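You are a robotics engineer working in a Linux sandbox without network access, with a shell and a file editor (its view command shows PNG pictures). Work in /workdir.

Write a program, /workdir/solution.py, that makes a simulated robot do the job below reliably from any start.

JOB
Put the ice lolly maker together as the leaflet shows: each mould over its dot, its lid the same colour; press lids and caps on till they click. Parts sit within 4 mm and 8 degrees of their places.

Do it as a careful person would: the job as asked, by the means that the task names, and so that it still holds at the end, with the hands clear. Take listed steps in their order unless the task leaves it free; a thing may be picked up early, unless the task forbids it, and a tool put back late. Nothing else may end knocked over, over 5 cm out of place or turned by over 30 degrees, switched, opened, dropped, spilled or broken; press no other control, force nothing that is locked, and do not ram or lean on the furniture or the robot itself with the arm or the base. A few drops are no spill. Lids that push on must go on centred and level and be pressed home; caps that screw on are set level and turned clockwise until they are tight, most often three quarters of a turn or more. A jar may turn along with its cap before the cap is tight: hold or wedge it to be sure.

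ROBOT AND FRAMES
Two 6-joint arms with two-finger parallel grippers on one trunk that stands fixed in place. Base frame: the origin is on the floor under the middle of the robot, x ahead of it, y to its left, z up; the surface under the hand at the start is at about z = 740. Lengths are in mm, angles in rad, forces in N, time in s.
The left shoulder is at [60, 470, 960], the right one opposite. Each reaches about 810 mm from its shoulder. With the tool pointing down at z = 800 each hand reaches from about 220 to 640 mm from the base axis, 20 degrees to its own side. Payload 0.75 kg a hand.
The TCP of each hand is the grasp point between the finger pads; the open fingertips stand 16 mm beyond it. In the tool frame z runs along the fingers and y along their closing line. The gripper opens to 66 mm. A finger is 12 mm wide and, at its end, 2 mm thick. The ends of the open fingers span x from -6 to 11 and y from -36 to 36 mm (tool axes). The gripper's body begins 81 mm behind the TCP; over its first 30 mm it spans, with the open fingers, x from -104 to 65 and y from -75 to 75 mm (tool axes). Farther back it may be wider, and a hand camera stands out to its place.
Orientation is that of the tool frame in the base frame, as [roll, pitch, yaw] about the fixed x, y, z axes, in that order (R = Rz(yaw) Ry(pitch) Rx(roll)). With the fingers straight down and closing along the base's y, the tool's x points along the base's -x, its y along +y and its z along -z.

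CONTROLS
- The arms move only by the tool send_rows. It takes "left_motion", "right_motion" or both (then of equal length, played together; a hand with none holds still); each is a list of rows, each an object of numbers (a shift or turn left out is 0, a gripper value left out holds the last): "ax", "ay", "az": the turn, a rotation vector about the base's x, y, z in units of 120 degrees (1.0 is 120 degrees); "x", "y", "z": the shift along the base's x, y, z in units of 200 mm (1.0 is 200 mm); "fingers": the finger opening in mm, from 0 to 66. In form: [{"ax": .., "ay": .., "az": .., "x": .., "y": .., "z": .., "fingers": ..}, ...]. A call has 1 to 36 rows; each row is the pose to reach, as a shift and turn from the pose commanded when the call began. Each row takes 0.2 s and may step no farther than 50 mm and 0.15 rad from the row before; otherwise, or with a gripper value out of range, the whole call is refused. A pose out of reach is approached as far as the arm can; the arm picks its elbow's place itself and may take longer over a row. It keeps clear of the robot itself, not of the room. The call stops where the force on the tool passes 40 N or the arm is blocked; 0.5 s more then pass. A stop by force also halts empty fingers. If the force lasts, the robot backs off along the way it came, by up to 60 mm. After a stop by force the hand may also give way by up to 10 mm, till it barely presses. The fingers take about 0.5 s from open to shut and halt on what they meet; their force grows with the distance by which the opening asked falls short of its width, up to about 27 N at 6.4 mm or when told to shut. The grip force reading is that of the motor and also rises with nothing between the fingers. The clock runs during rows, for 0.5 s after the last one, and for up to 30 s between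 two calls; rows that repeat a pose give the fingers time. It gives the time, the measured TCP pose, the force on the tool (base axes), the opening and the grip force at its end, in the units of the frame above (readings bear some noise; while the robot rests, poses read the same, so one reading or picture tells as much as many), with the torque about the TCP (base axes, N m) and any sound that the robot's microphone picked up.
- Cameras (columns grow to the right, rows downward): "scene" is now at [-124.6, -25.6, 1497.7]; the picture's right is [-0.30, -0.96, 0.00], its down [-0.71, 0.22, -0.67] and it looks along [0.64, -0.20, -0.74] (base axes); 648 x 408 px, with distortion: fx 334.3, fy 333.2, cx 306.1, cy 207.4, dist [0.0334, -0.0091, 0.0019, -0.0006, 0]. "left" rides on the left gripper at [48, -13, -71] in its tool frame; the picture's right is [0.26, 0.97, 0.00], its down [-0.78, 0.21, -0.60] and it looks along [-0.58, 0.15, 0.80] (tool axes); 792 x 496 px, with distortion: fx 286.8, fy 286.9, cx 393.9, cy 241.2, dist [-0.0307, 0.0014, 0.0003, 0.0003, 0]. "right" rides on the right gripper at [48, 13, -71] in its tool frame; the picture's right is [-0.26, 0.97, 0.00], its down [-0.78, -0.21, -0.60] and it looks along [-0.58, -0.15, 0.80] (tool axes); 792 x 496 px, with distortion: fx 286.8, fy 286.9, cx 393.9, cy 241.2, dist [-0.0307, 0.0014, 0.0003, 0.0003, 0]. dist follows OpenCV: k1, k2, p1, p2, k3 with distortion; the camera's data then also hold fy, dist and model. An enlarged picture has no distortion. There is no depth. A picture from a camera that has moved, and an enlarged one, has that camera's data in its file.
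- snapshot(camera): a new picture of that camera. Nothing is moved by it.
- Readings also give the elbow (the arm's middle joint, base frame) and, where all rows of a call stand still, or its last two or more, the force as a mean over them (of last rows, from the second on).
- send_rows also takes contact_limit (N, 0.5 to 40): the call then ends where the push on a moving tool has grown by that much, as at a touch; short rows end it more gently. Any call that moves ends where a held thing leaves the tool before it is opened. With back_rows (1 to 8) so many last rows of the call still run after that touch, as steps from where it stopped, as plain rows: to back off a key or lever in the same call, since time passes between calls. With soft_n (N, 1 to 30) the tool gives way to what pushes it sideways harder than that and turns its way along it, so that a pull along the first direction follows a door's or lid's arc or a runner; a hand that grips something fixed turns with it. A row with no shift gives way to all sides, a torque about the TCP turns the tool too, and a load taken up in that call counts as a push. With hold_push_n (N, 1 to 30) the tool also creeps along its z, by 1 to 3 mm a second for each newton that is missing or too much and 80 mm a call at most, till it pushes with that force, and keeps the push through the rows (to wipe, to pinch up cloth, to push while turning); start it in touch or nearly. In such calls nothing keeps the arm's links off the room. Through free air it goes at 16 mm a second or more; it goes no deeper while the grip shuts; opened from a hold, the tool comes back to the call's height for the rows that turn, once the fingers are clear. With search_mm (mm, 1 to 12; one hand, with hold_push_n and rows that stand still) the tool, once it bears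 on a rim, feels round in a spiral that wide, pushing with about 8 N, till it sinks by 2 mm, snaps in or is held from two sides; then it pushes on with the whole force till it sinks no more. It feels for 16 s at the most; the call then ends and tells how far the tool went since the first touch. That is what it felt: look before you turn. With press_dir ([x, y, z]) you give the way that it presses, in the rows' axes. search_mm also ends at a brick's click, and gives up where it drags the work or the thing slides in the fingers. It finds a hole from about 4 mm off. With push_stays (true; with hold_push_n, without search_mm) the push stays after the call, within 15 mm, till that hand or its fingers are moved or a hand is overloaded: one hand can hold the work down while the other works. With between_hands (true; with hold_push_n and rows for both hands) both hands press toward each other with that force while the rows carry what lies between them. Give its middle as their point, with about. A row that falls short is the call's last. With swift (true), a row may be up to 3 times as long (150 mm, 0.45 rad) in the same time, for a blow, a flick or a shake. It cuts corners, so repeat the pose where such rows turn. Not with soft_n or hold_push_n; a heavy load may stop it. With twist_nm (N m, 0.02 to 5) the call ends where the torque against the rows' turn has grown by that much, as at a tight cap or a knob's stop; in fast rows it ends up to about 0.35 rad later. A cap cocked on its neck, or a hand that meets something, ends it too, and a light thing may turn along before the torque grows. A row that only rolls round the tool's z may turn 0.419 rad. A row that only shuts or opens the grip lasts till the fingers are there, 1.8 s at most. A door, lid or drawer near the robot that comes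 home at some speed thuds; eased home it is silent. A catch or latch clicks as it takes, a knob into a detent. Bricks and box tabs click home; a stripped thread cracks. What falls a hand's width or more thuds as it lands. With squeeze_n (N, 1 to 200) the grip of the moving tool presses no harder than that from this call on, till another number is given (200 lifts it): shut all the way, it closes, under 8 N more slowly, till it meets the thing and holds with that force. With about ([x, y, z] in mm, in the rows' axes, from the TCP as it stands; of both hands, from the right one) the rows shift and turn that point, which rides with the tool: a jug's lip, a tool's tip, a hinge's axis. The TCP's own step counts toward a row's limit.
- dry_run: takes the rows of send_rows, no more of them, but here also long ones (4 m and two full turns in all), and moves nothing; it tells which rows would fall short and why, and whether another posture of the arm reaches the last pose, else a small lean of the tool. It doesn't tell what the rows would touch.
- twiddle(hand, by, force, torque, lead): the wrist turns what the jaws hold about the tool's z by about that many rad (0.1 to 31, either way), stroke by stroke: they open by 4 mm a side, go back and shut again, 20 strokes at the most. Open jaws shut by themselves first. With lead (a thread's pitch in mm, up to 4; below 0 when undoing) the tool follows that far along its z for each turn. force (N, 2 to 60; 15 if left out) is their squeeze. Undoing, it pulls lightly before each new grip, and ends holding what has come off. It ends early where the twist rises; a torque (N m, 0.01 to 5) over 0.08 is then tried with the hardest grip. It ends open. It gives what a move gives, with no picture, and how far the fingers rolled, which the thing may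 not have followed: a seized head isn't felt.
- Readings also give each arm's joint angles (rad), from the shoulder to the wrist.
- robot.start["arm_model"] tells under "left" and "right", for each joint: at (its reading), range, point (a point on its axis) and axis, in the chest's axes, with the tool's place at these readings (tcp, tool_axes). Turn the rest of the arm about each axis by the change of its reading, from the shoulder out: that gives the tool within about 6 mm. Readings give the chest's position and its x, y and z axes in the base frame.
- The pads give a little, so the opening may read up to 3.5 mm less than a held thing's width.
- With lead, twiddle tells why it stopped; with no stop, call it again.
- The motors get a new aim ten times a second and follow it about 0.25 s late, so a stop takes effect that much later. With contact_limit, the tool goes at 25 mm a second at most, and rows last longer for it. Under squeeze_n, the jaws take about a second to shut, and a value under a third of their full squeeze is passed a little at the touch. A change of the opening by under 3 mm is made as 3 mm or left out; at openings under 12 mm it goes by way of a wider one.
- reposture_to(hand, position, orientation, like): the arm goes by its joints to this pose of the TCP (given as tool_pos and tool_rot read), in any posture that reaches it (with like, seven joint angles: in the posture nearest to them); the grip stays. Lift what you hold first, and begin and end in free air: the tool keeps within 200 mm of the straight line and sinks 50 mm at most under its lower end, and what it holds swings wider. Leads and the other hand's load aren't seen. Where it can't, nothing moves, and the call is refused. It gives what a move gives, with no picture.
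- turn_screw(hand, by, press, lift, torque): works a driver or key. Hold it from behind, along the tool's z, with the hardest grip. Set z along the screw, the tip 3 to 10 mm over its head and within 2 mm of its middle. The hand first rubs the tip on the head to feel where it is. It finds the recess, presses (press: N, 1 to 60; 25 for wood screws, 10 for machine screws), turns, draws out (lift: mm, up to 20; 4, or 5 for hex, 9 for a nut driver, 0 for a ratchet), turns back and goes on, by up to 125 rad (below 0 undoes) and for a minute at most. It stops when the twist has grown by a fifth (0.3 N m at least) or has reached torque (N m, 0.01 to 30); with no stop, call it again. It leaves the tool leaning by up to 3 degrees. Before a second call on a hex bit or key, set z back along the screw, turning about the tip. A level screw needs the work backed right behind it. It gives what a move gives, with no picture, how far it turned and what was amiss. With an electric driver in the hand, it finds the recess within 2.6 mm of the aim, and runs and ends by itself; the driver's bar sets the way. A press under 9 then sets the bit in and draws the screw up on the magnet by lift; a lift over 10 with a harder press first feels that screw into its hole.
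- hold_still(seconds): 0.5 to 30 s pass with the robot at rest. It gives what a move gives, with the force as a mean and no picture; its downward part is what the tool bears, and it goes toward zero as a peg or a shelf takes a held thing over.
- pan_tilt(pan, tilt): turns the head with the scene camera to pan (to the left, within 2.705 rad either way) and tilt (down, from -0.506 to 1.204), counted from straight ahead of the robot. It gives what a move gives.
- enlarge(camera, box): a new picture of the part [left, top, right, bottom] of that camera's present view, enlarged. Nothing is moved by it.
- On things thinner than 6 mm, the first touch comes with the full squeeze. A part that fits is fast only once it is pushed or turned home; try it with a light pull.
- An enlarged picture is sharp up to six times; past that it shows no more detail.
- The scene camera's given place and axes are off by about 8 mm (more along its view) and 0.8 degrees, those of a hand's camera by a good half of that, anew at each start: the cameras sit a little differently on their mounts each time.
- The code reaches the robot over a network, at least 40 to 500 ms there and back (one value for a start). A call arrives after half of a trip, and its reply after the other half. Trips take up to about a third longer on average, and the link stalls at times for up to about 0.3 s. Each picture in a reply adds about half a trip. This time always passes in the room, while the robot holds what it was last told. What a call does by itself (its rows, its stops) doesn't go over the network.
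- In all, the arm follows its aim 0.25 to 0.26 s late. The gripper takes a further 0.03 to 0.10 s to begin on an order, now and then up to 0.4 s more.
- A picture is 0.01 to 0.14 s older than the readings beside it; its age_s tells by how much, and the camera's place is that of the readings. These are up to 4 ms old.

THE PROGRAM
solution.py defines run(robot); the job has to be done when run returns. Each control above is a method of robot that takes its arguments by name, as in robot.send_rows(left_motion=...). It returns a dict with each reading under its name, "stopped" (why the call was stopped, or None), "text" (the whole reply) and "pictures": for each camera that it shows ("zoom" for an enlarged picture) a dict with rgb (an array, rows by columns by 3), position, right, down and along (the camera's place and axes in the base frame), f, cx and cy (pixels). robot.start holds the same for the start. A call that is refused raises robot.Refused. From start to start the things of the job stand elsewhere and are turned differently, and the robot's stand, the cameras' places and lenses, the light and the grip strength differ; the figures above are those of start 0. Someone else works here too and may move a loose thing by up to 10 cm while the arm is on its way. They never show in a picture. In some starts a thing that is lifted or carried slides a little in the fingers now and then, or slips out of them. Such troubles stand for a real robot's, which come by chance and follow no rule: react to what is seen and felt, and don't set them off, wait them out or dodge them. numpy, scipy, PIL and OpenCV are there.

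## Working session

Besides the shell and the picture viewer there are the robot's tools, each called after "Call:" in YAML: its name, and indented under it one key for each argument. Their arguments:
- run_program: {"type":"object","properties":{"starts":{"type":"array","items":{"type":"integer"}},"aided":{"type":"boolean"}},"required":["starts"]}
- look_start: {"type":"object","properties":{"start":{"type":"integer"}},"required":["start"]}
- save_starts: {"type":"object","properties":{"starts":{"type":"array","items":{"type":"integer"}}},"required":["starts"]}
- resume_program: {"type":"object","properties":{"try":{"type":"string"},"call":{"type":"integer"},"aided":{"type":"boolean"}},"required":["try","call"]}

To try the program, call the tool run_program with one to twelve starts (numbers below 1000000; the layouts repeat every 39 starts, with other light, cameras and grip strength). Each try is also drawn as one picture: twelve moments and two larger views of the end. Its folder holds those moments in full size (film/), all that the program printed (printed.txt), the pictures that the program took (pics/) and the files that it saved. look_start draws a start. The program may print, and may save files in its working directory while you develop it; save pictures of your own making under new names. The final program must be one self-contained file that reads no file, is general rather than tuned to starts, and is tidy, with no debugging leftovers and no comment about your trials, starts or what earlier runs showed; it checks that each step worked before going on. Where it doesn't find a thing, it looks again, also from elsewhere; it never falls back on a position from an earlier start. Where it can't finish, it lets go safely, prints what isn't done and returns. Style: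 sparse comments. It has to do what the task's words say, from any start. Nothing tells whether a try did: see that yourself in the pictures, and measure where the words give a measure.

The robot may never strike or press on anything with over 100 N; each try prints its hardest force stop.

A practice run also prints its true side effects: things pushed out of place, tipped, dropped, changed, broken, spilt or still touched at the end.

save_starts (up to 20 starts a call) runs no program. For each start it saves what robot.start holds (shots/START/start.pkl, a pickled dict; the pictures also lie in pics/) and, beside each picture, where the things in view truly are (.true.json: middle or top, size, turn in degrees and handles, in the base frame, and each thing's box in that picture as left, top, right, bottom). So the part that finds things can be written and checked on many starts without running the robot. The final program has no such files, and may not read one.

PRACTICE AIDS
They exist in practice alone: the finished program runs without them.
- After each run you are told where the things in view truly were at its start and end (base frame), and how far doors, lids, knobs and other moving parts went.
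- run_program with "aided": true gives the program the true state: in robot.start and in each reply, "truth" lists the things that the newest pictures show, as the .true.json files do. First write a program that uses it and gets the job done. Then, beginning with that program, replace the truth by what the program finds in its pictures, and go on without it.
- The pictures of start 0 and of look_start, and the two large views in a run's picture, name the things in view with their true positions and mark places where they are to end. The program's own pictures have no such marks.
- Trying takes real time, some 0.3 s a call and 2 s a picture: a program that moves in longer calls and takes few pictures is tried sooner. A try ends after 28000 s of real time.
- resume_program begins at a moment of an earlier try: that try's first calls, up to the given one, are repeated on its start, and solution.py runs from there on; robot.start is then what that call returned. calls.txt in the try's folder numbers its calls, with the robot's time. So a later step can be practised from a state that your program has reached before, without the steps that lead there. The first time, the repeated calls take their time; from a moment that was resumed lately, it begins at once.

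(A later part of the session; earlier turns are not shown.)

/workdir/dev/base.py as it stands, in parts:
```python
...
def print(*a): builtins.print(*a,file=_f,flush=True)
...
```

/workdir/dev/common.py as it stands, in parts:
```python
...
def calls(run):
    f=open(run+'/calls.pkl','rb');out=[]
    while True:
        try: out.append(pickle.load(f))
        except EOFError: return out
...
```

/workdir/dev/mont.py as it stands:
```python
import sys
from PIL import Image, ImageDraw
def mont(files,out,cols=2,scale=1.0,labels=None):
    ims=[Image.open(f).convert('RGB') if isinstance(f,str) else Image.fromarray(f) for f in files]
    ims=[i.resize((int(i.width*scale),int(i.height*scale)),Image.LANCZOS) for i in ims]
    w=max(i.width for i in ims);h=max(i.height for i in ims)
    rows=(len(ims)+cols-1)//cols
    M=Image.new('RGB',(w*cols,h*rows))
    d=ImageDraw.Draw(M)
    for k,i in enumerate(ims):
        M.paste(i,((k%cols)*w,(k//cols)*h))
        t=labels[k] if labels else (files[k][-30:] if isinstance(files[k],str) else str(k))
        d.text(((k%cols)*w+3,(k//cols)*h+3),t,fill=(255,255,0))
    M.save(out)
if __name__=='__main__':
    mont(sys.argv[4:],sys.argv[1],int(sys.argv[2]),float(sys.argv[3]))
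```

```bash
cd /workdir; cat src/e_job.py
```

```text
# ---------------------------------------------------------------- looking and moving

AREA = (215, 790, -540, 420)


class Worker:
    def __init__(self, robot):
        self.world = World()
        self.rig, self.planner = Rig(robot, self.world), Planner(self.world)

    def look(self, view, wanted=()):
        """Fits the standing parts that the picture shows; gives those that it bears out."""
        world, arm, seen = self.world, view.camera.parent, set()
        if arm and not arm.held:
            world.sight(view, arm.fingers)
        view.T = world.pose(view.camera)
        for part in dict.fromkeys([world.base, *wanted, *world.parts]):
            near = view.scale(apply(world.pose(part), UP * part.height / 2)) < 1.1 and part is not world.rack
            if part.known and not isinstance(part.parent, Arm) and (near or part in wanted):
                need = 0.42 if part in wanted and part is not world.base else 0.55
                share = world.sight(view, part, need)
                if share is not None and (share >= need or part is world.base and part in wanted and world.regain(view, part)):
                    seen.add(part)
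        return seen

    def close_up(self, *parts):
        points = [apply(self.world.pose(part), UP * part.height * k) for part in parts for k in (0, 1)]
        return self.rig.head_view([(np.min(points, 0) + np.max(points, 0)) / 2], 2000)

    def sees(self, arm, part):
        """Whether the hand's camera, or else the head's, shows the part where it is taken to be."""
        wanted = [part] + [holder for holder in part.holders() if holder is not self.world.rack]
        return part in self.look(self.rig.hand_view(arm), wanted) or part in self.look(self.close_up(part), wanted)

    def check(self, arm, part):
        if not self.sees(arm, part):
            raise Trouble(f"the {part.name} isn't seen where it should be")

    def survey(self):
        """Looks over the table and finds what is new or has moved."""
        world = self.world
        for arm in world.arms:
            self.park(arm)
        if not world.head.known:
            self.rig.aim_head()
            self.planner.leaflets = [Leaflet(self.rig.overview, side) for side in (0, -600)]
            self.table_edge = self.rig.overview.table_edge()
        view = self.rig.head_view(list(itertools.product(AREA[:2], AREA[2:], (TABLE, TABLE + 110))), 1300)
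        for part in world.parts:
            if part.known and part.parent is None:
                world.loosen(part, [2, 2, 0], [0, 0, 0.02 * part.flat])
                share = world.sight(view, part)
                part.known = share is None or share >= 0.5
        for _ in range(2):
            self.search(view, AREA)
        self.look(view, [part for part in world.parts if part.known and part.parent is world.rack])

    def missing(self):
        world = self.world
        first = world.moulds + [world.base, world.plate, world.rack] + world.lids + world.caps
        return [p for p in first if not p.known] + [p for p in world.posts + world.sticks if p.parent and not p.known]

    def search(self, view, area):
        world = self.world
        for part in self.missing():
            if part.seat and world.best_fit(part, part.seat.holder, [(0, part.seat.T, 0.5, [0.02, 0.02, 0])],
                                            lambda: world.sight(view, part)):
                continue
            if not part.slender and world.find(view, part, area):
                part.unseat()
                if part is world.rack and world.posts[0].parent is None:
                    self.fill_rack(view)

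    def sweep(self):
        """Searches with the hands' cameras for what the head doesn't see."""
        for arm in self.world.arms[::-1]:
            for x, y in (330, -380), (500, -370), (470, -160), (310, -100):
                if self.missing():
                    azimuth = np.arctan2(y + 470, x - 60) * arm.sign
                    self.travel(arm, pose([x, y * arm.sign, 1000], tool_axes(azimuth, (x - 400) / 500)))
                    view = self.rig.hand_view(arm)
                    self.look(view)
                    middle = view.hit(view.centre, TABLE)[0]
                    self.search(view, np.clip(np.repeat(middle[:2], 2) + [-220, 220, -220, 220],
                                              np.repeat(AREA[::2], 2), np.repeat(AREA[1::2], 2)))

    def fill_rack(self, view):
        world = self.world
        T = world.pose(world.rack)
        teal = [sample(view.map("teal"), view.project(apply(T, list(itertools.product([x], (-25, 25), range(35, 90, 5))))))
                for x in (-45, 45)]
        end = 45 if teal[1].sum() > teal[0].sum() else -45
        for part, (x, y) in zip(world.posts + world.sticks, itertools.product((end, 0, -end), (-25, 25))):
            world.put(part, world.rack, pose([x, y, part.rest - TABLE]), [0.5, 0.5, 0.3], [0.015, 0.015, 0], UP * 12)

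    def calibrate(self):
        """Lets each hand look at the base from two sides."""
        world = self.world
        x, y = world.pose(world.base)[:2, 3]
        before = world.x.copy(), world.P.copy(), world.base.T
        try:
            for arm in world.arms:
                for azimuth, tilt, dx, dy, z in (30, 10, -100, -90, 950), (75, 25, -40, -150, 920):
                    self.travel(arm, pose([x + dx, y + dy * arm.sign, z], tool_axes(azimuth * arm.sign * DEG, tilt * DEG)))
                    if world.base not in self.look(self.rig.hand_view(arm), [world.base]):
                        raise Trouble(f"the {arm.name} hand doesn't see the base")
            self.park(world.arms[1])
            start = world.base.T
            if world.base not in self.look(self.close_up(world.base), [world.base]) or world.base.T is not start:
                raise Trouble("the base has moved")
        except Trouble:
            world.x, world.P, world.base.T = before
            raise

    def within_reach(self, arm, T):
        T = T.copy()
        while self.rig.readings_for(arm, T)[2] < arm.LOW[2] - 0.06:
            T[:2, 3] += 3 * unit(arm.shoulder[:2] - T[:2, 3])
        return T

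    def ceiling(self):
        """A height that clears everything on the table."""
        world = self.world
        tops = [world.pose(p)[2, 3] + p.height for p in world.parts if p.known and not isinstance(p.parent, Arm)]
        return max(tops + [TABLE + 120]) + 25

    def floor(self, arm):
        """The height of the tool at which it and its load clear everything."""
        hanging = self.world.pose(arm)[2, 3] - self.world.pose(arm.held)[2, 3] + 20 * arm.held.flat if arm.held else 0
        return self.ceiling() + max(hanging, 25)

    def travel(self, arm, goal, **options):
        self.park(self.world.arms[arm is self.world.arms[0]])
        self.cross(arm, goal, **options)

    def cross(self, arm, goal, **options):
        """Up, across above everything, and down to the goal."""
        world, rig = self.world, self.rig
        start, goal, floor = world.pose(arm), self.within_reach(arm, goal), self.floor(arm)
        rise, fall = ([self.within_reach(arm, raised(T, h)) for h in np.linspace(0, floor - T[2, 3], 4)[1:] if h > 3]
                      for T in (start, goal))
        path = rig.straight(arm, start, rise)
        path += rig.jointwise(arm, path[-1] if path else arm.q, (fall or [goal])[-1], floor - 10)
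        path += rig.straight(arm, (fall or [goal])[-1], fall[-2::-1] + [goal])
        if not rig.follow(arm, eased([arm.q] + path), **options) and gap(world.pose(arm), goal)[0] > 25:
            raise Trouble(f"the {arm.name} hand was stopped on its way")

    def park(self, arm):
        T = pose([330 if arm.held else 260, -480 * arm.sign, 1040], tool_axes(0, 0))
        if gap(T, self.world.pose(arm))[0] > 40:
            self.cross(arm, T)

    def lift(self, arm, height):
        self.rig.line(arm, [self.within_reach(arm, raised(self.world.pose(arm), height))])

    def settle(self, arm, goal, point, side, band, tries):
        """Brings a point of the tool that near to the goal's, sideways and in height. Gives the miss."""
        free = True
        for left in range(tries, -1, -1):
            miss = apply(self.world.pose(arm), point) - apply(goal, point)
            level = abs(miss[2]) < band
            if level and norm(miss[:2]) < side or not left or not free:
                return miss
            if norm(miss) > 26:
                free = self.rig.line(arm, [goal])
            else:
                free = self.rig.creep(arm, raised(goal, miss[2] * level), point)

    def sink(self, arm, goal, point, depth, forces):
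        """Lowers a point of the tool to the goal's; gives the height left.

        Where it sticks it pushes, up to these forces: at the rim, on the way in, and at the end.
        """
        def height():
            return apply(self.world.pose(arm), point)[2] - apply(goal, point)[2]

        push = 0
        for _ in range(30):
            before = height()
            step = min(22, before - 8) if 13 < before < depth - 6 else np.clip(before + 1, 1, 5)
            went = self.rig.creep(arm, raised(goal, before - step), point, push)
            gain = before - height()
            if self.rig.clicked or height() < -2.8 or not went:
                break
            if gain > step + 3:
                push = max(push - 4, 0)
            elif gain < 0.3 * step or height() < 0:
                if push >= forces[2 if height() < 3 else 0 if height() > depth - 8 else 1]:
                    break
                push += 4
        return height()


# ---------------------------------------------------------------- the job

class Seat:
    """A place for one of these parts: in another part, or on the table if the holder is None."""

    def __init__(self, parts, holder, T):
        self.parts, self.holder, self.T, self.part = parts, holder, T, None
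        self.depth = HANDLING[parts[0].kind].depth if holder else 2.0
        self.unclicked = bool(holder) and parts[0].kind in ("cap", "lid")
        if holder and holder.kind == "rack":
            self.depth = holder.height - T[2, 3]

    @property
    def done(self):
        return bool(self.part) and self.part.known and not self.unclicked


class Job(Worker):
    def __init__(self, robot):
        super().__init__(robot)
        w = self.world
        self.stages = [[Seat(w.posts, w.base, pose([x, 0, 12])) for x in SOCKET_X],
                       [Seat([w.plate], w.base, pose([0, 0, 84]))],
                       [Seat(w.caps, w.plate, pose([x, 0, 7.5])) for x in SOCKET_X],
                       [Seat([mould], w.plate, pose([DOT_X[mould.colour], 0, -62.9])) for mould in w.moulds],
                       [Seat([lid], mould, pose([0, 0, 79])) for lid, mould in zip(w.lids, w.moulds)],
                       [Seat(w.sticks, lid, pose([0, 0, -42])) for lid in w.lids]]
        self.seats = [seat for stage in self.stages for seat in stage]

    def upright(self, part):
        T = self.world.pose(part)
        return pose(T[:3, 3], rot(UP * heading(T)))

    def goal(self, seat):
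        """The pose that the part is to have."""
        world = self.world
        if seat.holder is None:
            return seat.T
        if seat.parts == [world.plate]:
            a, b = (apply(world.pose(socket.part), UP * 85) for socket in self.stages[0])
            return pose((a + b) / 2 - UP * 13.2, rot(UP * np.arctan2(*(b - a)[1::-1])))
        return pose(apply(world.pose(seat.holder) @ seat.T, UP * seat.depth) - UP * seat.depth)

    def tool_for(self, arm, T, like):
        """The tool pose, turned like the given one, that brings the held part to T."""
        grip = inverse(self.world.relative(arm.held, arm))
        R = like[:3, :3] @ (T @ grip)[:3, :3].T
        turn = np.arctan2(R[1, 0] - R[0, 1], R[0, 0] + R[1, 1])
        return T @ pose(R=rot(UP * (np.pi * round(turn / np.pi) if arm.held.flat else turn))) @ grip

    def spare_seats(self, part):
        """Free places on the table that both hands reach, if the part can stand there."""
        if part.flat or part.slender:
            return []
        spots = np.array(list(itertools.product((50, 75, 100), range(-200, 201, 25), [TABLE]))) + EYE[0] * self.table_edge
        room = np.min([other.distance(apply(inverse(self.world.pose(other)), spots))
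                       for other in self.world.parts if other.known and other is not part], axis=0)
        order = np.argsort(np.abs(spots[:, 1]) + 0.5 * spots[:, 0] + 20 * np.maximum(70 - room, 0))
        return [Seat([part], None, pose(spots[k])) for k in order[:3]]

    def choose(self, stage):
        """The next move: its cost, the tool's pose at the grip, the arm, the part and its seat.

        Far seats come first. What no one hand carries well goes by way of the table or of a nearer seat.
        """
        def cheapest(moves):
            return min(moves, key=lambda move: move[0])

        def move(part, start, seat, extra):
            lifts = (35 if start[2, 3] < TABLE + 20 else seat.depth + 12, seat.depth + 12)
            cost, tool, arm = cheapest((*self.planner.carry(arm, part, start, self.goal(seat), lifts), arm)
                                       for arm in self.world.arms)
            return cost + extra, tool, arm, part, seat

        loose = [p for p in dict.fromkeys(p for seat in stage for p in seat.parts) if p.known and not p.seat]
        supply = np.mean([self.upright(part)[:3, 3] for part in loose], axis=0)
        seats, moves = sorted(stage, key=lambda s: -norm(self.goal(s)[:3, 3] - supply)), []
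        for k, seat in enumerate(seats):
            parts = [part for part in loose if part in seat.parts and not seat.part]
            moves += [move(part, self.upright(part), seat, 0) for part in parts]
            if parts and cheapest(moves)[0] > 4:
                nearer = seats[k + 1:] if parts[0].slender else []
                moves += [move(s.part, self.upright(s.part), seat, 1) for s in nearer if s.part]
                for stop in [s for s in nearer if not s.part] + self.spare_seats(parts[0]):
                    onward = move(parts[0], self.goal(stop), seat, 2)[0]
                    moves += [move(part, self.upright(part), stop, onward) for part in parts]
            if parts and cheapest(moves)[0] < 7:
                break
        if cheapest(moves)[0] == np.inf:
            raise Trouble(f"no hand reaches the {loose[0].name} and its place")
        return cheapest(moves)

    def pick(self, arm, part, tool):
        world, rig, how = self.world, self.rig, HANDLING[part.kind]
        grip, over = inverse(self.upright(part)) @ tool, part.height - how.tip
        self.planner.shunned.append((arm, tool))
        back = min((self.floor(arm) - tool[2, 3]) / -tool[2, 2], 130)
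        self.travel(arm, pose([*(tool[:2, 3] - back * tool[:2, 2]), self.floor(arm)], tool[:3, :3]), fingers=how.opening)
        self.check(arm, part)
        self.travel(arm, raised(self.upright(part) @ grip, over + 9))
        self.check(arm, part)
        self.settle(arm, raised(self.upright(part) @ grip, over + 4), PADS, 2.5, 8, 2)
        miss = self.settle(arm, self.upright(part) @ grip, PADS, 1.3, how.band, 5)
        if norm(miss[:2]) > 3.5 or abs(miss[2]) > how.band + 2:
            raise Trouble(f"the fingers don't get round the {part.name}")
        self.check(arm, part)
        rig.grip(arm, 0)
        if not how.width - 3.5 < arm.opening < how.width + 1.5:
            rig.grip(arm, how.opening)
            raise Trouble(f"the fingers didn't close on the {part.name}")
        self.origin = part.seat or Seat([part], part.parent, part.T if part.parent else self.upright(part))
        part.unseat()
        world.put(part, arm, *world.gripped(part, arm))
        arm.held, arm.span = part, arm.opening
        self.lift(arm, 32)
        if self.origin.holder is world.rack:
            world.loosen(world.rack, [2, 2, 0], [0, 0, 0.02])
        elif self.origin.holder:
            self.jostled()
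        self.planner.shunned.pop()

    def inspect(self, arm, seat, twice):
        """Looks at where the held part goes, and tells whether the part itself was made out."""
        world, part = self.world, arm.held
        under = [seat.holder] + seat.holder.holders() + world.posts * part.flat if seat.holder else []
        views = [self.rig.hand_view(arm)]
        found = self.look(views[0], under).intersection(under) or not under
        if found and not twice and world.fit_held(views, part):
            return True
        views.append(self.close_up(part, *under[:1]))
        if not self.look(views[1], under).intersection(under) and not found:
            raise Trouble(f"the {seat.holder.name} isn't seen where it should be")
        return world.fit_held(views, part) or world.fit_held(views[:1], part)

    def sits(self, part, seat):
        T = inverse(self.goal(seat)) @ self.world.pose(part)
        if part.flat:
            ends = apply(T, np.outer(SOCKET_X, EYE[0]))
            return norm(T[:2, 3]) < 3.5 and np.abs(ends[:, 1]).max() < 5 and ends[:, 2].max() < 6 and lean(T) < 8 * DEG
        miss = apply(T, UP * seat.depth) - UP * seat.depth
        return norm(miss[:2]) < (3.5 if seat.holder else 20) and miss[2] < 3 and lean(T) < 8 * DEG

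    def place(self, arm, seat):
        world, rig, part = self.world, self.rig, arm.held
        forces = HANDLING[part.kind].forces if seat.holder else (0, 0, 0)

        def best_tool():
            tool, cost = self.planner.best_turn(arm, part, self.goal(seat), inverse(world.relative(part, arm)), seat.depth + 12)
            if cost == np.inf:
                raise Trouble(f"the {part.name} can't be brought to its place in this grip")
            return tool

        def aim(twice):
            if not self.inspect(arm, seat, twice):
                raise Trouble(f"the {part.name} isn't made out in the fingers")
            like = self.tool_for(arm, self.goal(seat), tool)
            return like if gap(like, tool)[1] < 6 * DEG else best_tool()

        tool = best_tool()
        self.travel(arm, raised(tool, max(self.ceiling() + 20 * part.flat - self.goal(seat)[2, 3], seat.depth + 20)))
        tool = aim(False)
        for attempt, offset in enumerate([(0, 0), (0, 0), (1.5, 0), (-1.5, 0), (0, 1.5), (0, -1.5)]):
            for _ in range(3):
                rig.line(arm, [self.within_reach(arm, raised(tool, seat.depth + 10))])
                tool, before = aim(part.slender or part.flat or attempt > 0), tool
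                if gap(tool, before)[1] < 3 * DEG:
                    break
            goal, foot = nudge(tool, np.r_[offset, 0, 0, 0, 0]), world.relative(part, arm)[:3, 3]
            rig.clicked = False
            self.settle(arm, raised(goal, seat.depth + 4.5), foot, 1.0, 3.2, 4)
            left = self.sink(arm, goal, foot, seat.depth, forces)
            rig.creep(arm, world.pose(arm), foot, 0)
            self.jostled()
            if rig.clicked and seat.unclicked:
                return self.release(arm, seat)
            if left < 3 and (self.sits(part, seat) if self.inspect(arm, seat, part.slender) else attempt > 1 and left > -2):
                return self.release(arm, seat)
            self.lift(arm, seat.depth + 10 - left)
            self.jostled()
            if left < seat.depth - 8:
                tool = aim(True)
        self.planner.shunned.append((arm, tool))
        raise Trouble(f"the {part.name} doesn't go into its place")

    def release(self, arm, seat):
        part, how = arm.held, HANDLING[arm.held.kind]
        T = seat.T if seat.holder else pose([*self.upright(part)[:2, 3], part.rest], self.upright(part)[:3, :3])
        arm.held = None
        self.rig.grip(arm, how.opening)
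        self.world.put(part, seat.holder, T, [2, 2, 0.3], [0.002, 0.002, 0.02 * part.flat])
        if seat in self.seats:
            seat.part, part.seat = part, seat
            seat.unclicked &= not self.rig.clicked
        self.jostled()
        self.lift(arm, part.height - how.tip + 14)
        if not self.sees(arm, part):
            part.known = False
            raise Trouble(f"the {part.name} isn't seen where it was put")

    def jostled(self):
        """After a touch, the base may have slid and what sits in it may have shifted within its play."""
        self.world.loosen(self.world.base, [2, 2, 0], [0, 0, 0.01])
        for seat in self.seats:
            if seat.part and seat.part.known and seat.part.flat:
                self.world.put(seat.part, seat.holder, seat.T, [0.8, 0.8, 0.3], [0.005, 0.003, 0.005])
            elif seat.part and seat.part.known:
                tilt = 0.01 if seat.part.kind in ("cap", "lid") else 0.02
                self.world.put(seat.part, seat.holder, seat.T, 0.4, [tilt, tilt, 0], UP * seat.depth / 2)

    def press(self, seat):
        """Presses a lid or cap with the fingertips until it clicks."""
        world, rig, part = self.world, self.rig, seat.part
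        height, opening = (17.0, 0) if part.kind == "cap" else (11.4, 24)
        _, tool, arm = min(((*self.planner.carry(arm, part, self.upright(part), self.upright(part), (20, 20)), arm)
                            for arm in world.arms), key=lambda move: move[0])
        self.planner.shunned.append((arm, tool))
        corner = np.array([2.5 + 6 * min(1, -tool[2, 0] / 0.1), 0, 16])

        def aim():
            return pose(apply(world.pose(part), UP * height) - tool[:3, :3] @ corner, tool[:3, :3])

        self.travel(arm, raised(aim(), 22), fingers=HANDLING[part.kind].opening)
        self.check(arm, part)
        rig.grip(arm, opening)
        rig.clicked = False
        self.settle(arm, raised(aim(), 6), corner, 1.5, 3, 4)
        self.sink(arm, aim(), corner, 0, (8, 8, 32))
        seat.unclicked = not rig.clicked
        rig.creep(arm, world.pose(arm), corner, 0)
        self.lift(arm, 25)
        self.jostled()
        if seat.unclicked:
            raise Trouble(f"the {part.name} doesn't click")

    def advance(self):
        """Takes the next step; with all done, it checks the work. True once that is borne out."""
        stage = next((stage for stage in self.stages if not all(seat.done for seat in stage)), None)
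        if not stage:
            return self.review()
        for seat in stage:
            for part in seat.parts + seat.parts[0].holders() + [self.world.base]:
                if not part.known:
                    raise Trouble(f"the {part.name} isn't found")
            if seat.part and seat.unclicked:
                return self.press(seat)
        if not any(arm.held for arm in self.world.arms):
            _, tool, self.arm, part, self.target = self.choose(stage)
            self.pick(self.arm, part, tool)
        self.place(self.arm, self.target)

    def review(self):
        world, parts = self.world, [seat.part for seat in self.seats]
        for arm in world.arms:
            self.park(arm)
        doubtful = set(parts) - self.look(self.close_up(*parts), parts + [world.base])
        for arm in world.arms:
            if doubtful:
                x, y = world.pose(world.base)[:2, 3]
                self.travel(arm, pose([x - 120, y - 90 * arm.sign, self.floor(arm)], tool_axes(0.5 * arm.sign, 0.1)))
                doubtful -= self.look(self.rig.hand_view(arm), parts + [world.base])
        for part in doubtful:
            part.known = False
        if doubtful:
            raise Trouble("not all parts are seen in their places")
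        return True

    def persist(self, step, *arguments):
        """Tries a step, and after any trouble looks over the table and tries again."""
        for left in range(6, -1, -1):
            try:
                if left < 6:
                    self.survey()
                    self.sweep()
                return step(*arguments)
            except Trouble as trouble:
                print(f"Trouble: {trouble}.")
                if not left:
                    raise

    def prepare(self):
        if not self.world.head.known:
            self.survey()
        if not self.world.base.known:
            raise Trouble("the base isn't found")
        self.calibrate()
        self.sweep()

    def assemble(self):
        self.persist(self.prepare)
        for _ in range(3 * len(self.seats)):
            if self.persist(self.advance):
                break

    def withdraw(self):
        """Puts back what is still held, and takes the hands away."""
        for arm in self.world.arms:
            with contextlib.suppress(Trouble):
                if arm.held:
                    self.place(arm, self.origin)
            with contextlib.suppress(Trouble):
                self.park(arm)


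def run(robot):
    job = Job(robot)
    with contextlib.suppress(Trouble):
        job.assemble()
    job.withdraw()
    undone = [f"{seat.parts[0].name} on the {seat.holder.name}" for seat in job.seats if not seat.done]
    print("Not done: " + ", ".join(undone) if undone else "The lolly maker is put together.")
```

```bash
cd /workdir; ls dev runs; cat dev/trace.py dev/rec.py dev/sum.sh dev/ed.py; cat dev/states.py dev/t_held.py
```

```text
dev:
ba.py
ba2.py
base.py
build.sh
chk.py
common.py
e1.py
e2.py
e3.py
e4.py
e5.py
e6.py
ed.py
errm.py
fing.py
geo1.py
geo2.py
geo3.py
hues.py
hyst.py
kin0.py
mont.py
off0.py
ov.py
play.py
quant.py
raw.py
reach.py
rec.py
servo.py
short.py
states.py
stiff.py
sum.sh
t_body.py
t_choose.py
t_edge.py
t_find.py
t_held.py
t_leaf.py
t_leaf2.py
t_look.py
t_obs.py
t_plan.py
t_plan2.py
t_plate.py
t_rail.py
trace.py
vis0.py

runs:
001_start0
003_start0
004_start0
005_start0
006_start0
007_start3
007_start9
008_start0
009_start0
010_start0
011_start0
012_start0
013_start1
013_start2
013_start3
013_start4
014_start1
015_start11
015_start12
015_start16
015_start17
015_start18
015_start5
015_start6
015_start7
016_start12
016_start13
016_start16
016_start18
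017_start10
017_start13
017_start14
017_start15
017_start19
017_start45
017_start51
017_start55
017_start8
017_start9
def azt(T):
    z=T[:3,2];y=T[:3,1];return f'az{np.arctan2(-y[0],y[1])/DEG:.0f} tilt{np.arccos(np.clip(-z[2],-1,1))/DEG:.0f}'
_run=run
def run(robot):
    rec=Recorder(robot);t0=time.time()
    def wrap(cls,name,fn):
        old=getattr(cls,name);setattr(cls,name,lambda s,*a,**k:fn(old,s,*a,**k))
    shares={};every=[]
    def sight(old,s,view,body,*a):
        r=old(s,view,body,*a);shares[body]=r;every.append(r);return r
    wrap(World,'sight',sight)
    def overlay(w,view,parts,tag=''):
        view.T=w.pose(view.camera)
        im=np.clip(view.image*1.15,0,255).astype(np.uint8)[...,::-1].copy();others=[(p,w.pose(p)) for p in w.parts if p.known]
        k=2 if im.shape[1]<1000 else 1
        im=cv2.resize(im,None,fx=k,fy=k,interpolation=cv2.INTER_LINEAR)
        for p,ok in parts:
            for u in view.project(w.outline(view,p,[o for o in others if o[0] is not p])[0]): cv2.circle(im,tuple(int(c) for c in ((u+.5)*k-.5).round()),1,(255,0,255) if ok else(0,255,255),-1)
        os.makedirs('ov',exist_ok=True);cv2.imwrite(f'ov/{rec.n:04d}{tag}.jpg',im,[1,85])
    def look(old,s,view,wanted=()):
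        w=s.world;ref=view.camera.parent;shares.clear()
        before={p:(inverse(w.pose(view.camera))@w.pose(p)) for p in wanted}
        seen=old(s,view,wanted);view.T=w.pose(view.camera)
        def shift(p):
            c=UP*p.height/2;return norm(apply(inverse(view.T)@w.pose(p),c)-apply(before[p],c))
        f=lambda x:'-' if x is None else f'{x:.2f}'
        log(f'  [{rec.n}] look',ref.name if ref else 'head',' '.join(f'{p.name}={f(shares.get(p))}{"" if p in seen else "X"}/d{shift(p):.1f}'+(f'/L{lean(w.pose(p))/DEG:.0f}' if lean(w.pose(p))>.03 else '') for p in wanted),'|',' '.join(f'{p.name[:1]}{p.kind[:2]}:{x:.1f}' for p,x in shares.items() if x is not None and p not in wanted and x<.55 and p.kind!='fingers'))
        overlay(w,view,[(p,p in seen) for p,x in shares.items() if x is not None and p.kind!='fingers' and p.known])
        return seen
    wrap(Worker,'look',look)
    def regain(old,s,view,part):
        a=shares.get(part);T=s.pose(part);r=old(s,view,part);g=gap(T,s.pose(part));log(f'  [{rec.n}] REGAIN',part.name,f'{a:.2f}',r,f'{g[0]:.1f}mm {g[1]/DEG:.1f}deg');return r
    wrap(World,'regain',regain)
    def held(old,s,views,part):
        T=s.relative(part,part.parent);every.clear();r=old(s,views,part);U=s.relative(part,part.parent);d=norm((T-U)[:3,3]);a=np.arccos(min(1,T[:3,2]@U[:3,2]))/DEG
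        log(f'  [{rec.n}]','look held' if r and d<2.5 and a<3 and len(every)<=2 else 'HELD',part.name,r,np.array(every[:2],float),f'd{d:.1f} {a:.1f}deg lean {lean(s.pose(part))/DEG:.1f}')
        for k,v in enumerate(views): overlay(s,v,[(part,r)],f'h{k}')
        return r
    wrap(World,'fit_held',held)
    def sits(old,s,part,seat):
        r=old(s,part,seat);T=s.world.pose(part);log(f'  [{rec.n}]','look sits' if r else 'NOT SITTING',(apply(T,UP*seat.depth)-apply(s.goal(seat),UP*seat.depth)).round(1),f'{lean(T)/DEG:.1f}');return r
    wrap(Job,'sits',sits)
    def search(old,s,view,area):
        m=s.missing();old(s,view,area)
        if m:
            log(f'  [{rec.n}] search',' '.join(f'{p.name}{s.world.pose(p)[:2,3].round().astype(int).tolist() if p.known else " MISSING"}' for p in m));overlay(s.world,view,[(p,1) for p in s.world.parts if p.known],'s')
    wrap(Worker,'search',search)
    def settle(old,s,arm,goal,*a):
        n=rec.n;m=old(s,arm,goal,*a);log(f'  [{rec.n}] settle',rec.n-n,m.round(1),f'{gap(s.world.pose(arm),goal)[1]/DEG:.1f}deg');return m
    wrap(Worker,'settle',settle)
    track=[None]
    def creep(old,s,arm,goal,point,push=None):
        r=old(s,arm,goal,point,push)
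        if track[0]:
            g,out=track[0];d=apply(s.world.pose(arm),point)-apply(g,point);out.append(f'p{push}:{d[2]:.1f}({d[0]:.0f},{d[1]:.0f})F{arm.force[2]:.0f}'+'*'*s.clicked)
        return r
    wrap(Rig,'creep',creep)
    def sink(old,s,arm,goal,*a):
        track[0]=(goal,[])
        try: return old(s,arm,goal,*a)
        finally: log(f'  [{rec.n}] sink',' '.join(track[0][1]));track[0]=None
    wrap(Worker,'sink',sink)
    def choose(old,s,stage):
        t=time.process_time();c,tool,arm,part,seat=r=old(s,stage);log(f'[{rec.n}] {part.name} at',s.world.pose(part)[:2,3].round(),'->',seat.holder.name if seat.holder else 'RELAY',seat.T[:2,3],arm.name,f'cost {c:.1f}',azt(tool),f'cpu {time.process_time()-t:.1f} real {time.time()-t0:.0f}');return r
    wrap(Job,'choose',choose)
    def press(old,s,seat):
        log(f'[{rec.n}] PRESS',seat.part.name);return old(s,seat)
    wrap(Job,'press',press)
    def release(old,s,arm,seat):
        p=arm.held;log(f'  [{rec.n}] release',azt(s.world.pose(arm)),'opening',arm.opening,'span',arm.span);return old(s,arm,seat)
    wrap(Job,'release',release)
    def call(old,s,control,**k):
        r=old(s,control,**k)
        extra=[l[:150] for l in r['text'].split('\n') if control=='send_rows' and l and not l.startswith(('time_s','left','right_','right joints','chest','head pan','stops so far','heard: snap'))]
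        if r.get('stopped') or extra or r.get('heard') not in(None,'snap'): log(f'  [{rec.n}] !!',r.get('stopped'),r.get('heard'),extra)
        return r
    wrap(Rig,'call',call)
    oi=Trouble.__init__
    Trouble.__init__=lambda s,*a:(oi(s,*a),log(f'[{rec.n}] TROUBLE',*a))[0]
    try: _run(rec)
    except Exception: log(traceback.format_exc());print('EXC',traceback.format_exc()[-300:])
    log(f'[{rec.n}] END real {time.time()-t0:.0f} cpu {time.process_time():.0f}')
# ---- dev recorder
import pickle, time, builtins, traceback, os
np.set_printoptions(precision=2, suppress=True, linewidth=220)
_f = open("log.txt", "w")
def log(*a): builtins.print(*a, file=_f, flush=True)
class Recorder:
    def __init__(s, robot):
        s.r = robot; s.start = robot.start; s.Refused = robot.Refused; s.n = 0
        s.f = open("calls.pkl", "wb"); s.dump("start", {}, robot.start)
    def dump(s, name, k, r):
        r = dict(r)
        if r.get("pictures"):
            r["pictures"] = {c: {**{a: b for a, b in p.items() if a != "rgb"}} for c, p in r["pictures"].items()}
        pickle.dump((s.n, name, k, r), s.f); s.f.flush()
    def __getattr__(s, name):
        def call(**k):
            r = getattr(s.r, name)(**k); s.n += 1; s.dump(name, k, r); s.last = r
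            return r
        return call
#!/bin/bash
# anomalies of runs
for d in /workdir/runs/$1*/; do echo "== $(basename $d)"; grep -E "TROUBLE|REGAIN|HELD|NOT SIT|PRESS|RELAY|MISSING|!!|END|Error|File|cost ([4-9]|[1-9][0-9])\." $d/log.txt | cut -c1-${2:-170} | head -${3:-40}; done
def sub(f,a,b):
    f='/workdir/'+(f if '/' in f else {'a':'src/a_shapes.py','b':'src/b_world.py','c':'src/c_rig.py','d':'src/d_plan.py','e':'src/e_job.py'}[f])
    s=open(f).read();assert s.count(a)==1,(f,s.count(a),a);open(f,'w').write(s.replace(a,b))
def cut(f,a,b,new):
    f='/workdir/'+(f if '/' in f else {'a':'src/a_shapes.py','b':'src/b_world.py','c':'src/c_rig.py','d':'src/d_plan.py','e':'src/e_job.py'}[f])
    s=open(f).read();assert s.count(a)==1,(f,s.count(a),a);i=s.index(a);j=s.index(b,i+1) if b else len(s);open(f,'w').write(s[:i]+new+s[j:])
"""Replays a run with its own program and saves the filter's state before each look."""
from common import *
import tempfile
def bodies(w): return [w.head]+[b for a in w.arms for b in(a,a.camera,a.fingers)]+w.parts
def freeze(w):
    B=bodies(w);ix=lambda b:None if b is None else next(k for k,c in enumerate(B) if c is b)
    return dict(x=w.x.copy(),P=w.P.copy(),B=[(b.q,b.opening,ix(b.held)) if hasattr(b,'q') else (b.T.copy(),ix(b.parent),b.known) for b in B])
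def thaw(w,s):
    B=bodies(w);w.x,w.P=s['x'].copy(),s['P'].copy();ob=lambda k:None if k is None else B[k]
    for b,v in zip(B,s['B']):
        if hasattr(b,'q'): b.q,b.opening,b.held=v[0],v[1],ob(v[2])
        else: b.T,b.parent,b.known=v[0].copy(),ob(v[1]),v[2]
def states(run):
    run=glob.glob('/workdir/runs/'+run+'*')[0]
    if os.path.exists(run+'/states.pkl'): return pickle.load(open(run+'/states.pkl','rb'))
    here=os.getcwd();os.chdir(tempfile.mkdtemp());G={};exec(open(run+'/solution.py').read(),G);r=Replay(run);out={}
    def hook(name):
        old=getattr(G['Rig'],name)
        def f(s,*a):
            v=old(s,*a);out[r.n]=dict(freeze(s.world),file=r.file,cam=bodies(s.world).index(v.camera),big=v.image.shape[1]>1000);return v
        setattr(G['Rig'],name,f)
    hook('hand_view');hook('head_view')
    try: G['_run'](r)
    except BaseException as e: print('replay ended',r.n,repr(e))
    os.chdir(here);pickle.dump(out,open(run+'/states.pkl','wb'));return out
if __name__=='__main__':
    for r in sys.argv[1:]: print(r,len(states(r)))
from states import *
import time
exec(source('abc'))
run=sys.argv[1];S=states(run);kinds=sys.argv[2].split(',');N=int(sys.argv[3]);ims=[];rng=np.random.default_rng(1)
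def load(n):
    w=World();thaw(w,S[n]);return w,View(loadpic(S[n]['file']),bodies(w)[S[n]['cam']])
for n in S:
    w,v=load(n);arm=v.camera.parent
    if not arm or not arm.held or arm.held.kind not in kinds: continue
    p=arm.held;views=[v]
    if n+1 in S and S[n+1]['cam']==0: views.append(View(loadpic(S[n+1]['file']),w.head))
    for u in views:
        for o in w.parts:
            if o.known and o is not p and (o is w.base or o.holders()[-1:]==[w.base]): w.sight(u,o)
    T0=w.relative(p,arm);sh=[];SS=w.sight
    w.sight=lambda *a:(sh.append(SS(*a)),sh[-1])[1]
    t=time.time();ok=w.fit_held(views,p);t=time.time()-t;T=w.relative(p,arm);R=w.pose(arm)[:3,:3]
    out=f'{n} {p.name} {ok} {np.array(sh,float)} foot(tool) {T[:3,3].round(1)} axis {(T[:2,2]/DEG).round(1)} t{t:.1f} |'
    for u in views:
        u.T=w.pose(u.camera);X=w.outline(u,p,[(o,w.pose(o)) for o in w.parts if o.known and o is not p])[0];c=u.project(apply(w.pose(p),UP*p.height/2));k=3 if u is v else 2
        c=np.clip(((c)*k).astype(int)-[125,230],0,None);ims.append(overlay(u,[X],k)[c[1]:c[1]+460,c[0]:c[0]+250])
    st=freeze(w)
    for k in range(N):
        thaw(w,st);d=rng.normal(size=3)*[2.5,2.5,.08];p.T=pose(PADS+[d[0],0,d[1]],rot(EYE[1]*d[2]))@pose(-PADS)@T;w.x[p.index]=0
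        ok=w.fit_held(views,p);out+=f' {norm((R@(w.relative(p,arm)-T)[:3,3])):.1f}'+'X'*(not ok)
    print(out,flush=True)
mont([np.ascontiguousarray(i) for i in ims[:18]],'/workdir/v/a.png',6,1)
```

```bash
cd /workdir; dev/sum.sh 017_start19 200 30; dev/sum.sh 017_start55 200 30; grep -n -A28 "plate at" runs/017_start55/log.txt | cut -c1-200 | head -60; cat dev/common.py | head -70; cat dev/ov.py
```

```text
== 017_start19
  [64] HELD post True [0.9 1. ] d2.5 1.1deg lean 1.1
  [140] HELD cap True [0.71 0.48] d1.3 0.5deg lean 0.9
  [251] HELD red mould True [0.89] d2.7 0.7deg lean 0.7
  [399] HELD stick True [0.59 0.54] d18.3 11.2deg lean 10.0
[399] TROUBLE the stick can't be brought to its place in this grip
[406] TROUBLE the stick can't be brought to its place in this grip
[412] TROUBLE the stick can't be brought to its place in this grip
[418] TROUBLE the stick can't be brought to its place in this grip
[424] TROUBLE the stick can't be brought to its place in this grip
[430] TROUBLE the stick can't be brought to its place in this grip
[436] TROUBLE the stick can't be brought to its place in this grip
  [438] HELD stick True [0.74 0.39] d18.7 13.0deg lean 14.4
  [441] HELD stick True [0.77 0.71] d0.5 0.6deg lean 1.9
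  [453] HELD stick True [0.66 0.68] d2.2 0.5deg lean 1.0
[457] END real 1079 cpu 52
== 017_start55
[82] plate at [643. -56.] -> base [0. 0.] right cost 8.1 az86 tilt36 cpu 1.7 real 201
  [93] !! stopped in row 9 (right hand): the held thing left the tool; the commanded pose is now the measured one None ['stopped in row 9 (right hand): the held thing left the tool; the commanded pose
[93] TROUBLE the plate slipped out of the fingers
  [115] HELD plate False [0.14 0.03] d0.0 0.0deg lean 1.0
  [116] HELD plate False [0.17 0.48] d0.0 0.0deg lean 1.0
  [116] HELD plate False [0.21 0.04] d0.0 0.0deg lean 1.0
[116] TROUBLE the plate isn't made out in the fingers
  [125] HELD plate False [0.16 0.1 ] d0.0 0.0deg lean 1.3
  [126] HELD plate False [0.2  0.51] d0.0 0.0deg lean 1.3
  [126] HELD plate False [0.23 0.11] d0.0 0.0deg lean 1.3
[126] TROUBLE the plate isn't made out in the fingers
  [135] HELD plate False [0.12 0.11] d0.0 0.0deg lean 1.5
  [136] HELD plate False [0.32 0.51] d0.0 0.0deg lean 1.5
  [136] HELD plate False [0.13 0.02] d0.0 0.0deg lean 1.5
[136] TROUBLE the plate isn't made out in the fingers
  [145] HELD plate False [0.12 0.05] d0.0 0.0deg lean 1.6
  [146] HELD plate False [0.23 0.55] d0.0 0.0deg lean 1.6
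  [146] HELD plate False [0.23 0.05] d0.0 0.0deg lean 1.6
[146] TROUBLE the plate isn't made out in the fingers
  [155] HELD plate False [0.2  0.11] d0.0 0.0deg lean 1.5
  [156] HELD plate False [0.29 0.53] d0.0 0.0deg lean 1.5
  [156] HELD plate False [0.2  0.11] d0.0 0.0deg lean 1.5
[156] TROUBLE the plate isn't made out in the fingers
  [165] HELD plate False [0.28 0.13] d0.0 0.0deg lean 1.3
  [166] HELD plate False [0.06 0.59] d0.0 0.0deg lean 1.3
  [166] HELD plate False [0.15 0.13] d0.0 0.0deg lean 1.3
[166] TROUBLE the plate isn't made out in the fingers
  [168] HELD plate False [0.16 0.1 ] d0.0 0.0deg lean 1.2
  [169] HELD plate False [0.35 0.63] d0.0 0.0deg lean 1.2
  [169] HELD plate False [0.15 0.12] d0.0 0.0deg lean 1.2
46:[82] plate at [643. -56.] -> base [0. 0.] right cost 8.1 az86 tilt36 cpu 1.7 real 201
47-  [84] look right plate=0.88/d0.4 | 
48-  [86] look right plate=0.92/d0.9 | 
49-  [88] settle 2 [ 0.7 -1.5 -1. ] 0.7deg
50-  [89] settle 1 [-0.6 -0.2  2.1] 0.8deg
51-  [90] look right plate=0.91/d0.3 | 
52-  [93] !! stopped in row 9 (right hand): the held thing left the tool; the commanded pose is now the measured one None ['stopped in row 9 (right hand): the held thing left the tool; the commanded p
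53-[93] TROUBLE the plate slipped out of the fingers
54-  [100] search plate[590, -162]
55-  [100] look head stick=0.69/d0.2 stick=0.92/d0.2 stick=0.72/d0.2 stick=0.76/d0.2 | 
56:[100] plate at [ 590. -162.] -> base [0. 0.] right cost 2.1 az109 tilt19 cpu 1.2 real 235
57-  [102] look right plate=0.27X/d0.7 | 
58-  [103] look head plate=0.56/d0.0 | 
59-  [105] look right plate=0.32X/d0.4 | 
60-  [106] look head plate=0.53/d0.0 | 
61-  [108] settle 2 [ 0.3 -0.5 -1.1] 1.1deg
62-  [109] settle 1 [ 0.5 -1.   1.9] 1.4deg
63-  [110] look right plate=0.24X/d0.3 | 
64-  [111] look head plate=0.52/d0.0 | 
65-  [115] look right base=0.64/d0.4 post=-X/d0.5 post=-X/d0.4 | 
66-  [115] HELD plate False [0.14 0.03] d0.0 0.0deg lean 1.0
67-  [116] look head base=0.99/d0.1 post=1.00/d0.1 post=1.00/d0.1 | 
68-  [116] HELD plate False [0.17 0.48] d0.0 0.0deg lean 1.0
69-  [116] HELD plate False [0.21 0.04] d0.0 0.0deg lean 1.0
70-[116] TROUBLE the plate isn't made out in the fingers
71-  [123] look head stick=0.75/d0.2 stick=0.94/d0.2 stick=0.78/d0.2 stick=0.66/d0.2 | 
72-  [125] look right base=0.61/d0.1 post=-X/d0.1 post=-X/d0.2 | 
73-  [125] HELD plate False [0.16 0.1 ] d0.0 0.0deg lean 1.3
74-  [126] look head base=0.99/d0.1 post=1.00/d0.1 post=1.00/d0.1 | 
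75-  [126] HELD plate False [0.2  0.51] d0.0 0.0deg lean 1.3
76-  [126] HELD plate False [0.23 0.11] d0.0 0.0deg lean 1.3
77-[126] TROUBLE the plate isn't made out in the fingers
78-  [133] look head stick=0.79/d0.1 stick=0.92/d0.2 stick=0.78/d0.2 stick=0.69/d0.2 | 
79-  [135] look right base=0.66/d0.2 post=-X/d0.3 post=-X/d0.3 | 
80-  [135] HELD plate False [0.12 0.11] d0.0 0.0deg lean 1.5
81-  [136] look head base=1.00/d0.1 post=1.00/d0.1 post=1.00/d0.1 | 
82-  [136] HELD plate False [0.32 0.51] d0.0 0.0deg lean 1.5
83-  [136] HELD plate False [0.13 0.02] d0.0 0.0deg lean 1.5
84-[136] TROUBLE the plate isn't made out in the fingers
import sys,glob,json,pickle,os
import numpy as np, cv2
np.set_printoptions(precision=2,suppress=True,linewidth=200)
from mont import mont
def source(names=None):
    return '\n\n'.join(open(f).read() for f in sorted(glob.glob('/workdir/src/*.py')) if names is None or os.path.basename(f)[0] in names)
def loadpic(f):
    p=json.load(open(f[:-4]+'.json'));p['rgb']=cv2.imread(f)[...,::-1].copy();return p
def overlay(v,pts,k=2,cols=None,gain=1.3):
    im=cv2.resize(np.clip(v.image*gain,0,255).astype(np.uint8),None,fx=k,fy=k,interpolation=cv2.INTER_CUBIC)
    for j,X in enumerate(pts):
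        for u in v.project(X): cv2.circle(im,tuple(((u+.5)*k-.5).round().astype(int).clip(-9999,9999)),1,(cols or [(255,0,255)]*99)[j],-1)
    return im
def calls(run):
    f=open(run+'/calls.pkl','rb');out=[]
    while True:
        try: out.append(pickle.load(f))
        except EOFError: return out
class Replay:
    """Gives back a run's recorded replies."""
    class Refused(Exception): pass
    def __init__(s,run,skip=0):
        s.run=run;s.C=calls(run);s.n=0;s.files=sorted(glob.glob(run+'/pics/*.png'),key=lambda f:int(os.path.basename(f).split('_')[0]));s.k=3
        s.start=s.C[0][3]
        for c,p in s.start['pictures'].items(): p['rgb']=cv2.imread(glob.glob(f'{run}/pics/000_{c}.png')[0])[...,::-1].copy()
        s.last=s.start
    def __getattr__(s,name):
        def call(**k):
            s.n+=1
            if s.n>=len(s.C): raise KeyboardInterrupt('end of record')
            n,nm,kk,r=s.C[s.n]
            if nm!=name: raise KeyboardInterrupt(f'diverged at {n}: {nm} vs {name}')
            for c,p in (r.get('pictures') or {}).items():
                f=s.files[s.k];s.k+=1;assert c in f,(c,f);r=dict(r,pictures={c:dict(p,rgb=cv2.imread(f)[...,::-1].copy())});s.file=f
            s.last=r;return r
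        return call
import sys,glob,cv2,re
sys.path.insert(0,'/workdir/dev')
from mont import mont
run=glob.glob('/workdir/runs/'+sys.argv[1]+'*')[0];box=[int(x) for x in sys.argv[2].split(',')];cols=int(sys.argv[3]);ims=[]
for n in sys.argv[4:]:
    im=cv2.imread(sorted(glob.glob(run+'/ov/'+re.sub(r"^\d+",lambda m:m[0].zfill(4),n)+'*'))[0])[...,::-1]
    if len(box)>=4: im=im[box[1]:box[3],box[0]:box[2]]
    im=im.copy();cv2.putText(im,n,(30,25),0,.8,(255,255,0),2);ims.append(im)
mont(ims,'/workdir/v/a.png',cols,min(1.5,1500/cols/ims[0].shape[1]))
```

View /workdir/start0/pics/000_scene.png

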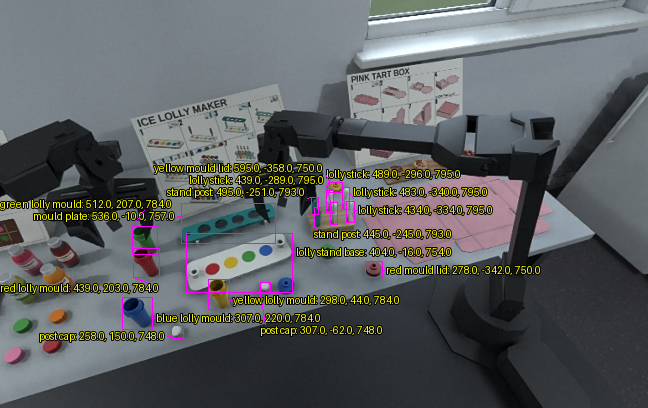

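```bash
cd /workdir/dev; python3 - <<'E'
from common import *
C=calls(glob.glob('/workdir/runs/017_start55')[0])
for n,name,k,r in C[88:95]:
    print(n,name,{a:(len(b) if isinstance(b,list) else b) for a,b in k.items()},r.get('time_s'),r.get('right_tool_pos'),r.get('right_opening'),r.get('right_grasp_force'),r.get('right_ft_force'),r.get('heard'))
    if n in (92,93):
        for row in k['right_motion'][:12]: print('   ',{a:round(b*(200 if len(a)==1 else 120),1) for a,b in row.items()})
        print(r['text'][:300])
E
python3 ov.py 017_start55 0,0,1584,992 2 90 102 110 115h0; ls ../runs/017_start55 ../runs/017_start55/film
```

```text
88 send_rows {'right_motion': 2} 140.6 [623.9, -134.1, 789.6] 35.6 0.1 [-18.6, -6.7, 3.9] None
89 send_rows {'right_motion': 2} 141.6 [622.8, -133.0, 778.2] 35.6 0.0 [3.3, 0.1, 3.8] None
90 snapshot {'camera': 'right'} None None None None None None
91 send_rows {'right_motion': 3} 143.2 [622.8, -132.6, 778.4] 9.7 32.2 [-1.3, -1.0, 4.7] None
92 send_rows {'right_motion': 5} 144.7 [619.7, -132.0, 805.2] 9.4 33.1 [20.0, 7.9, -7.8] None
    {'x': 1.5, 'y': 1.3, 'z': 34.2, 'ax': 0.7, 'ay': -1.1, 'az': 0.3}
    {'x': 2.0, 'y': 1.7, 'z': 44.8, 'ax': 0.8, 'ay': -1.2, 'az': 0.3}
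    {'x': 2.2, 'y': 1.8, 'z': 49.8, 'ax': 0.8, 'ay': -1.3, 'az': 0.3}
    {'x': 2.2, 'y': 2.0, 'z': 52.2, 'ax': 0.9, 'ay': -1.4, 'az': 0.4}
    {'x': 2.2, 'y': 2.0, 'z': 52.2, 'ax': 0.9, 'ay': -1.4, 'az': 0.4}
time_s: 144.7
left_tool_pos: [255.4, 477.3, 1047.6]
left_tool_rot: [3.101, 0.036, -3.113]
left_ft_force: [0.4, 0.2, -0.1]
left_moment: [-0.01, -0.01, 0.02]
left_opening: 65.9
left_grasp_force: 0.2
left_joint angles: [0.003, -0.571, 0.0, 2.133, -0.04, 1.543, 0.031]
left_elbow: [-51.9, 470.0, 1244.9]

93 send_rows {'right_motion': 20} 147.6 [598.0, -121.8, 934.7] 0.0 23.1 [8.7, 4.3, 1.3] None
    {'x': -0.1, 'y': 0.1, 'z': 20.7, 'ax': -0.0, 'ay': -0.0, 'az': 0.2}
    {'x': -0.7, 'y': 0.2, 'z': 41.6, 'ax': 0.0, 'ay': 0.0, 'az': 0.3}
    {'x': 0.3, 'y': -2.6, 'z': 62.6, 'ax': 0.1, 'ay': 0.0, 'az': 0.2}
    {'x': -0.3, 'y': -2.5, 'z': 83.5, 'ax': 0.1, 'ay': 0.0, 'az': 0.4}
    {'x': -1.0, 'y': -2.4, 'z': 104.5, 'ax': 0.1, 'ay': 0.0, 'az': 0.6}
    {'x': -1.6, 'y': -2.6, 'z': 125.4, 'ax': 0.2, 'ay': 0.0, 'az': 0.8}
    {'x': -12.2, 'y': 4.1, 'z': 123.7, 'ax': 0.4, 'ay': 0.2, 'az': 1.8}
    {'x': -20.4, 'y': 6.4, 'z': 124.7, 'ax': 0.5, 'ay': 0.1, 'az': 2.3}
    {'x': -29.3, 'y': 8.2, 'z': 125.3, 'ax': 0.7, 'ay': 0.1, 'az': 2.8}
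    {'x': -38.6, 'y': 9.5, 'z': 125.7, 'ax': 0.8, 'ay': -0.0, 'az': 3.3}
    {'x': -48.5, 'y': 10.4, 'z': 125.8, 'ax': 0.8, 'ay': -0.1, 'az': 3.7}
    {'x': -58.9, 'y': 10.7, 'z': 125.6, 'ax': 0.8, 'ay': -0.1, 'az': 4.1}
time_s: 147.6
left_tool_pos: [255.4, 477.3, 1047.6]
left_tool_rot: [3.102, 0.038, -3.114]
left_ft_force: [0.2, 0.4, 0.0]
left_moment: [0.0, -0.01, -0.03]
left_opening: 65.9
left_grasp_force: 0.0
left_joint angles: [0.003, -0.571, 0.0, 2.133, -0.04, 1.543, 0.031]
left_elbow: [-51.9, 470.0, 1244.9]
ri
94 send_rows {'right_motion': 30} 154.2 [260.8, -472.0, 1063.6] 0.0 22.9 [6.9, 0.4, 2.9] None
../runs/017_start55:
calls.pkl
calls.txt
film
film.png
log.txt
ov
pics
printed.txt
solution.py

../runs/017_start55/film:
00_0s.png
01_10s.png
02_40s.png
03_60s.png
04_81s.png
05_100s.png
06_112s.png
07_135s.png
08_164s.png
09_206s.png
10_242s.png
11_286s.png
```

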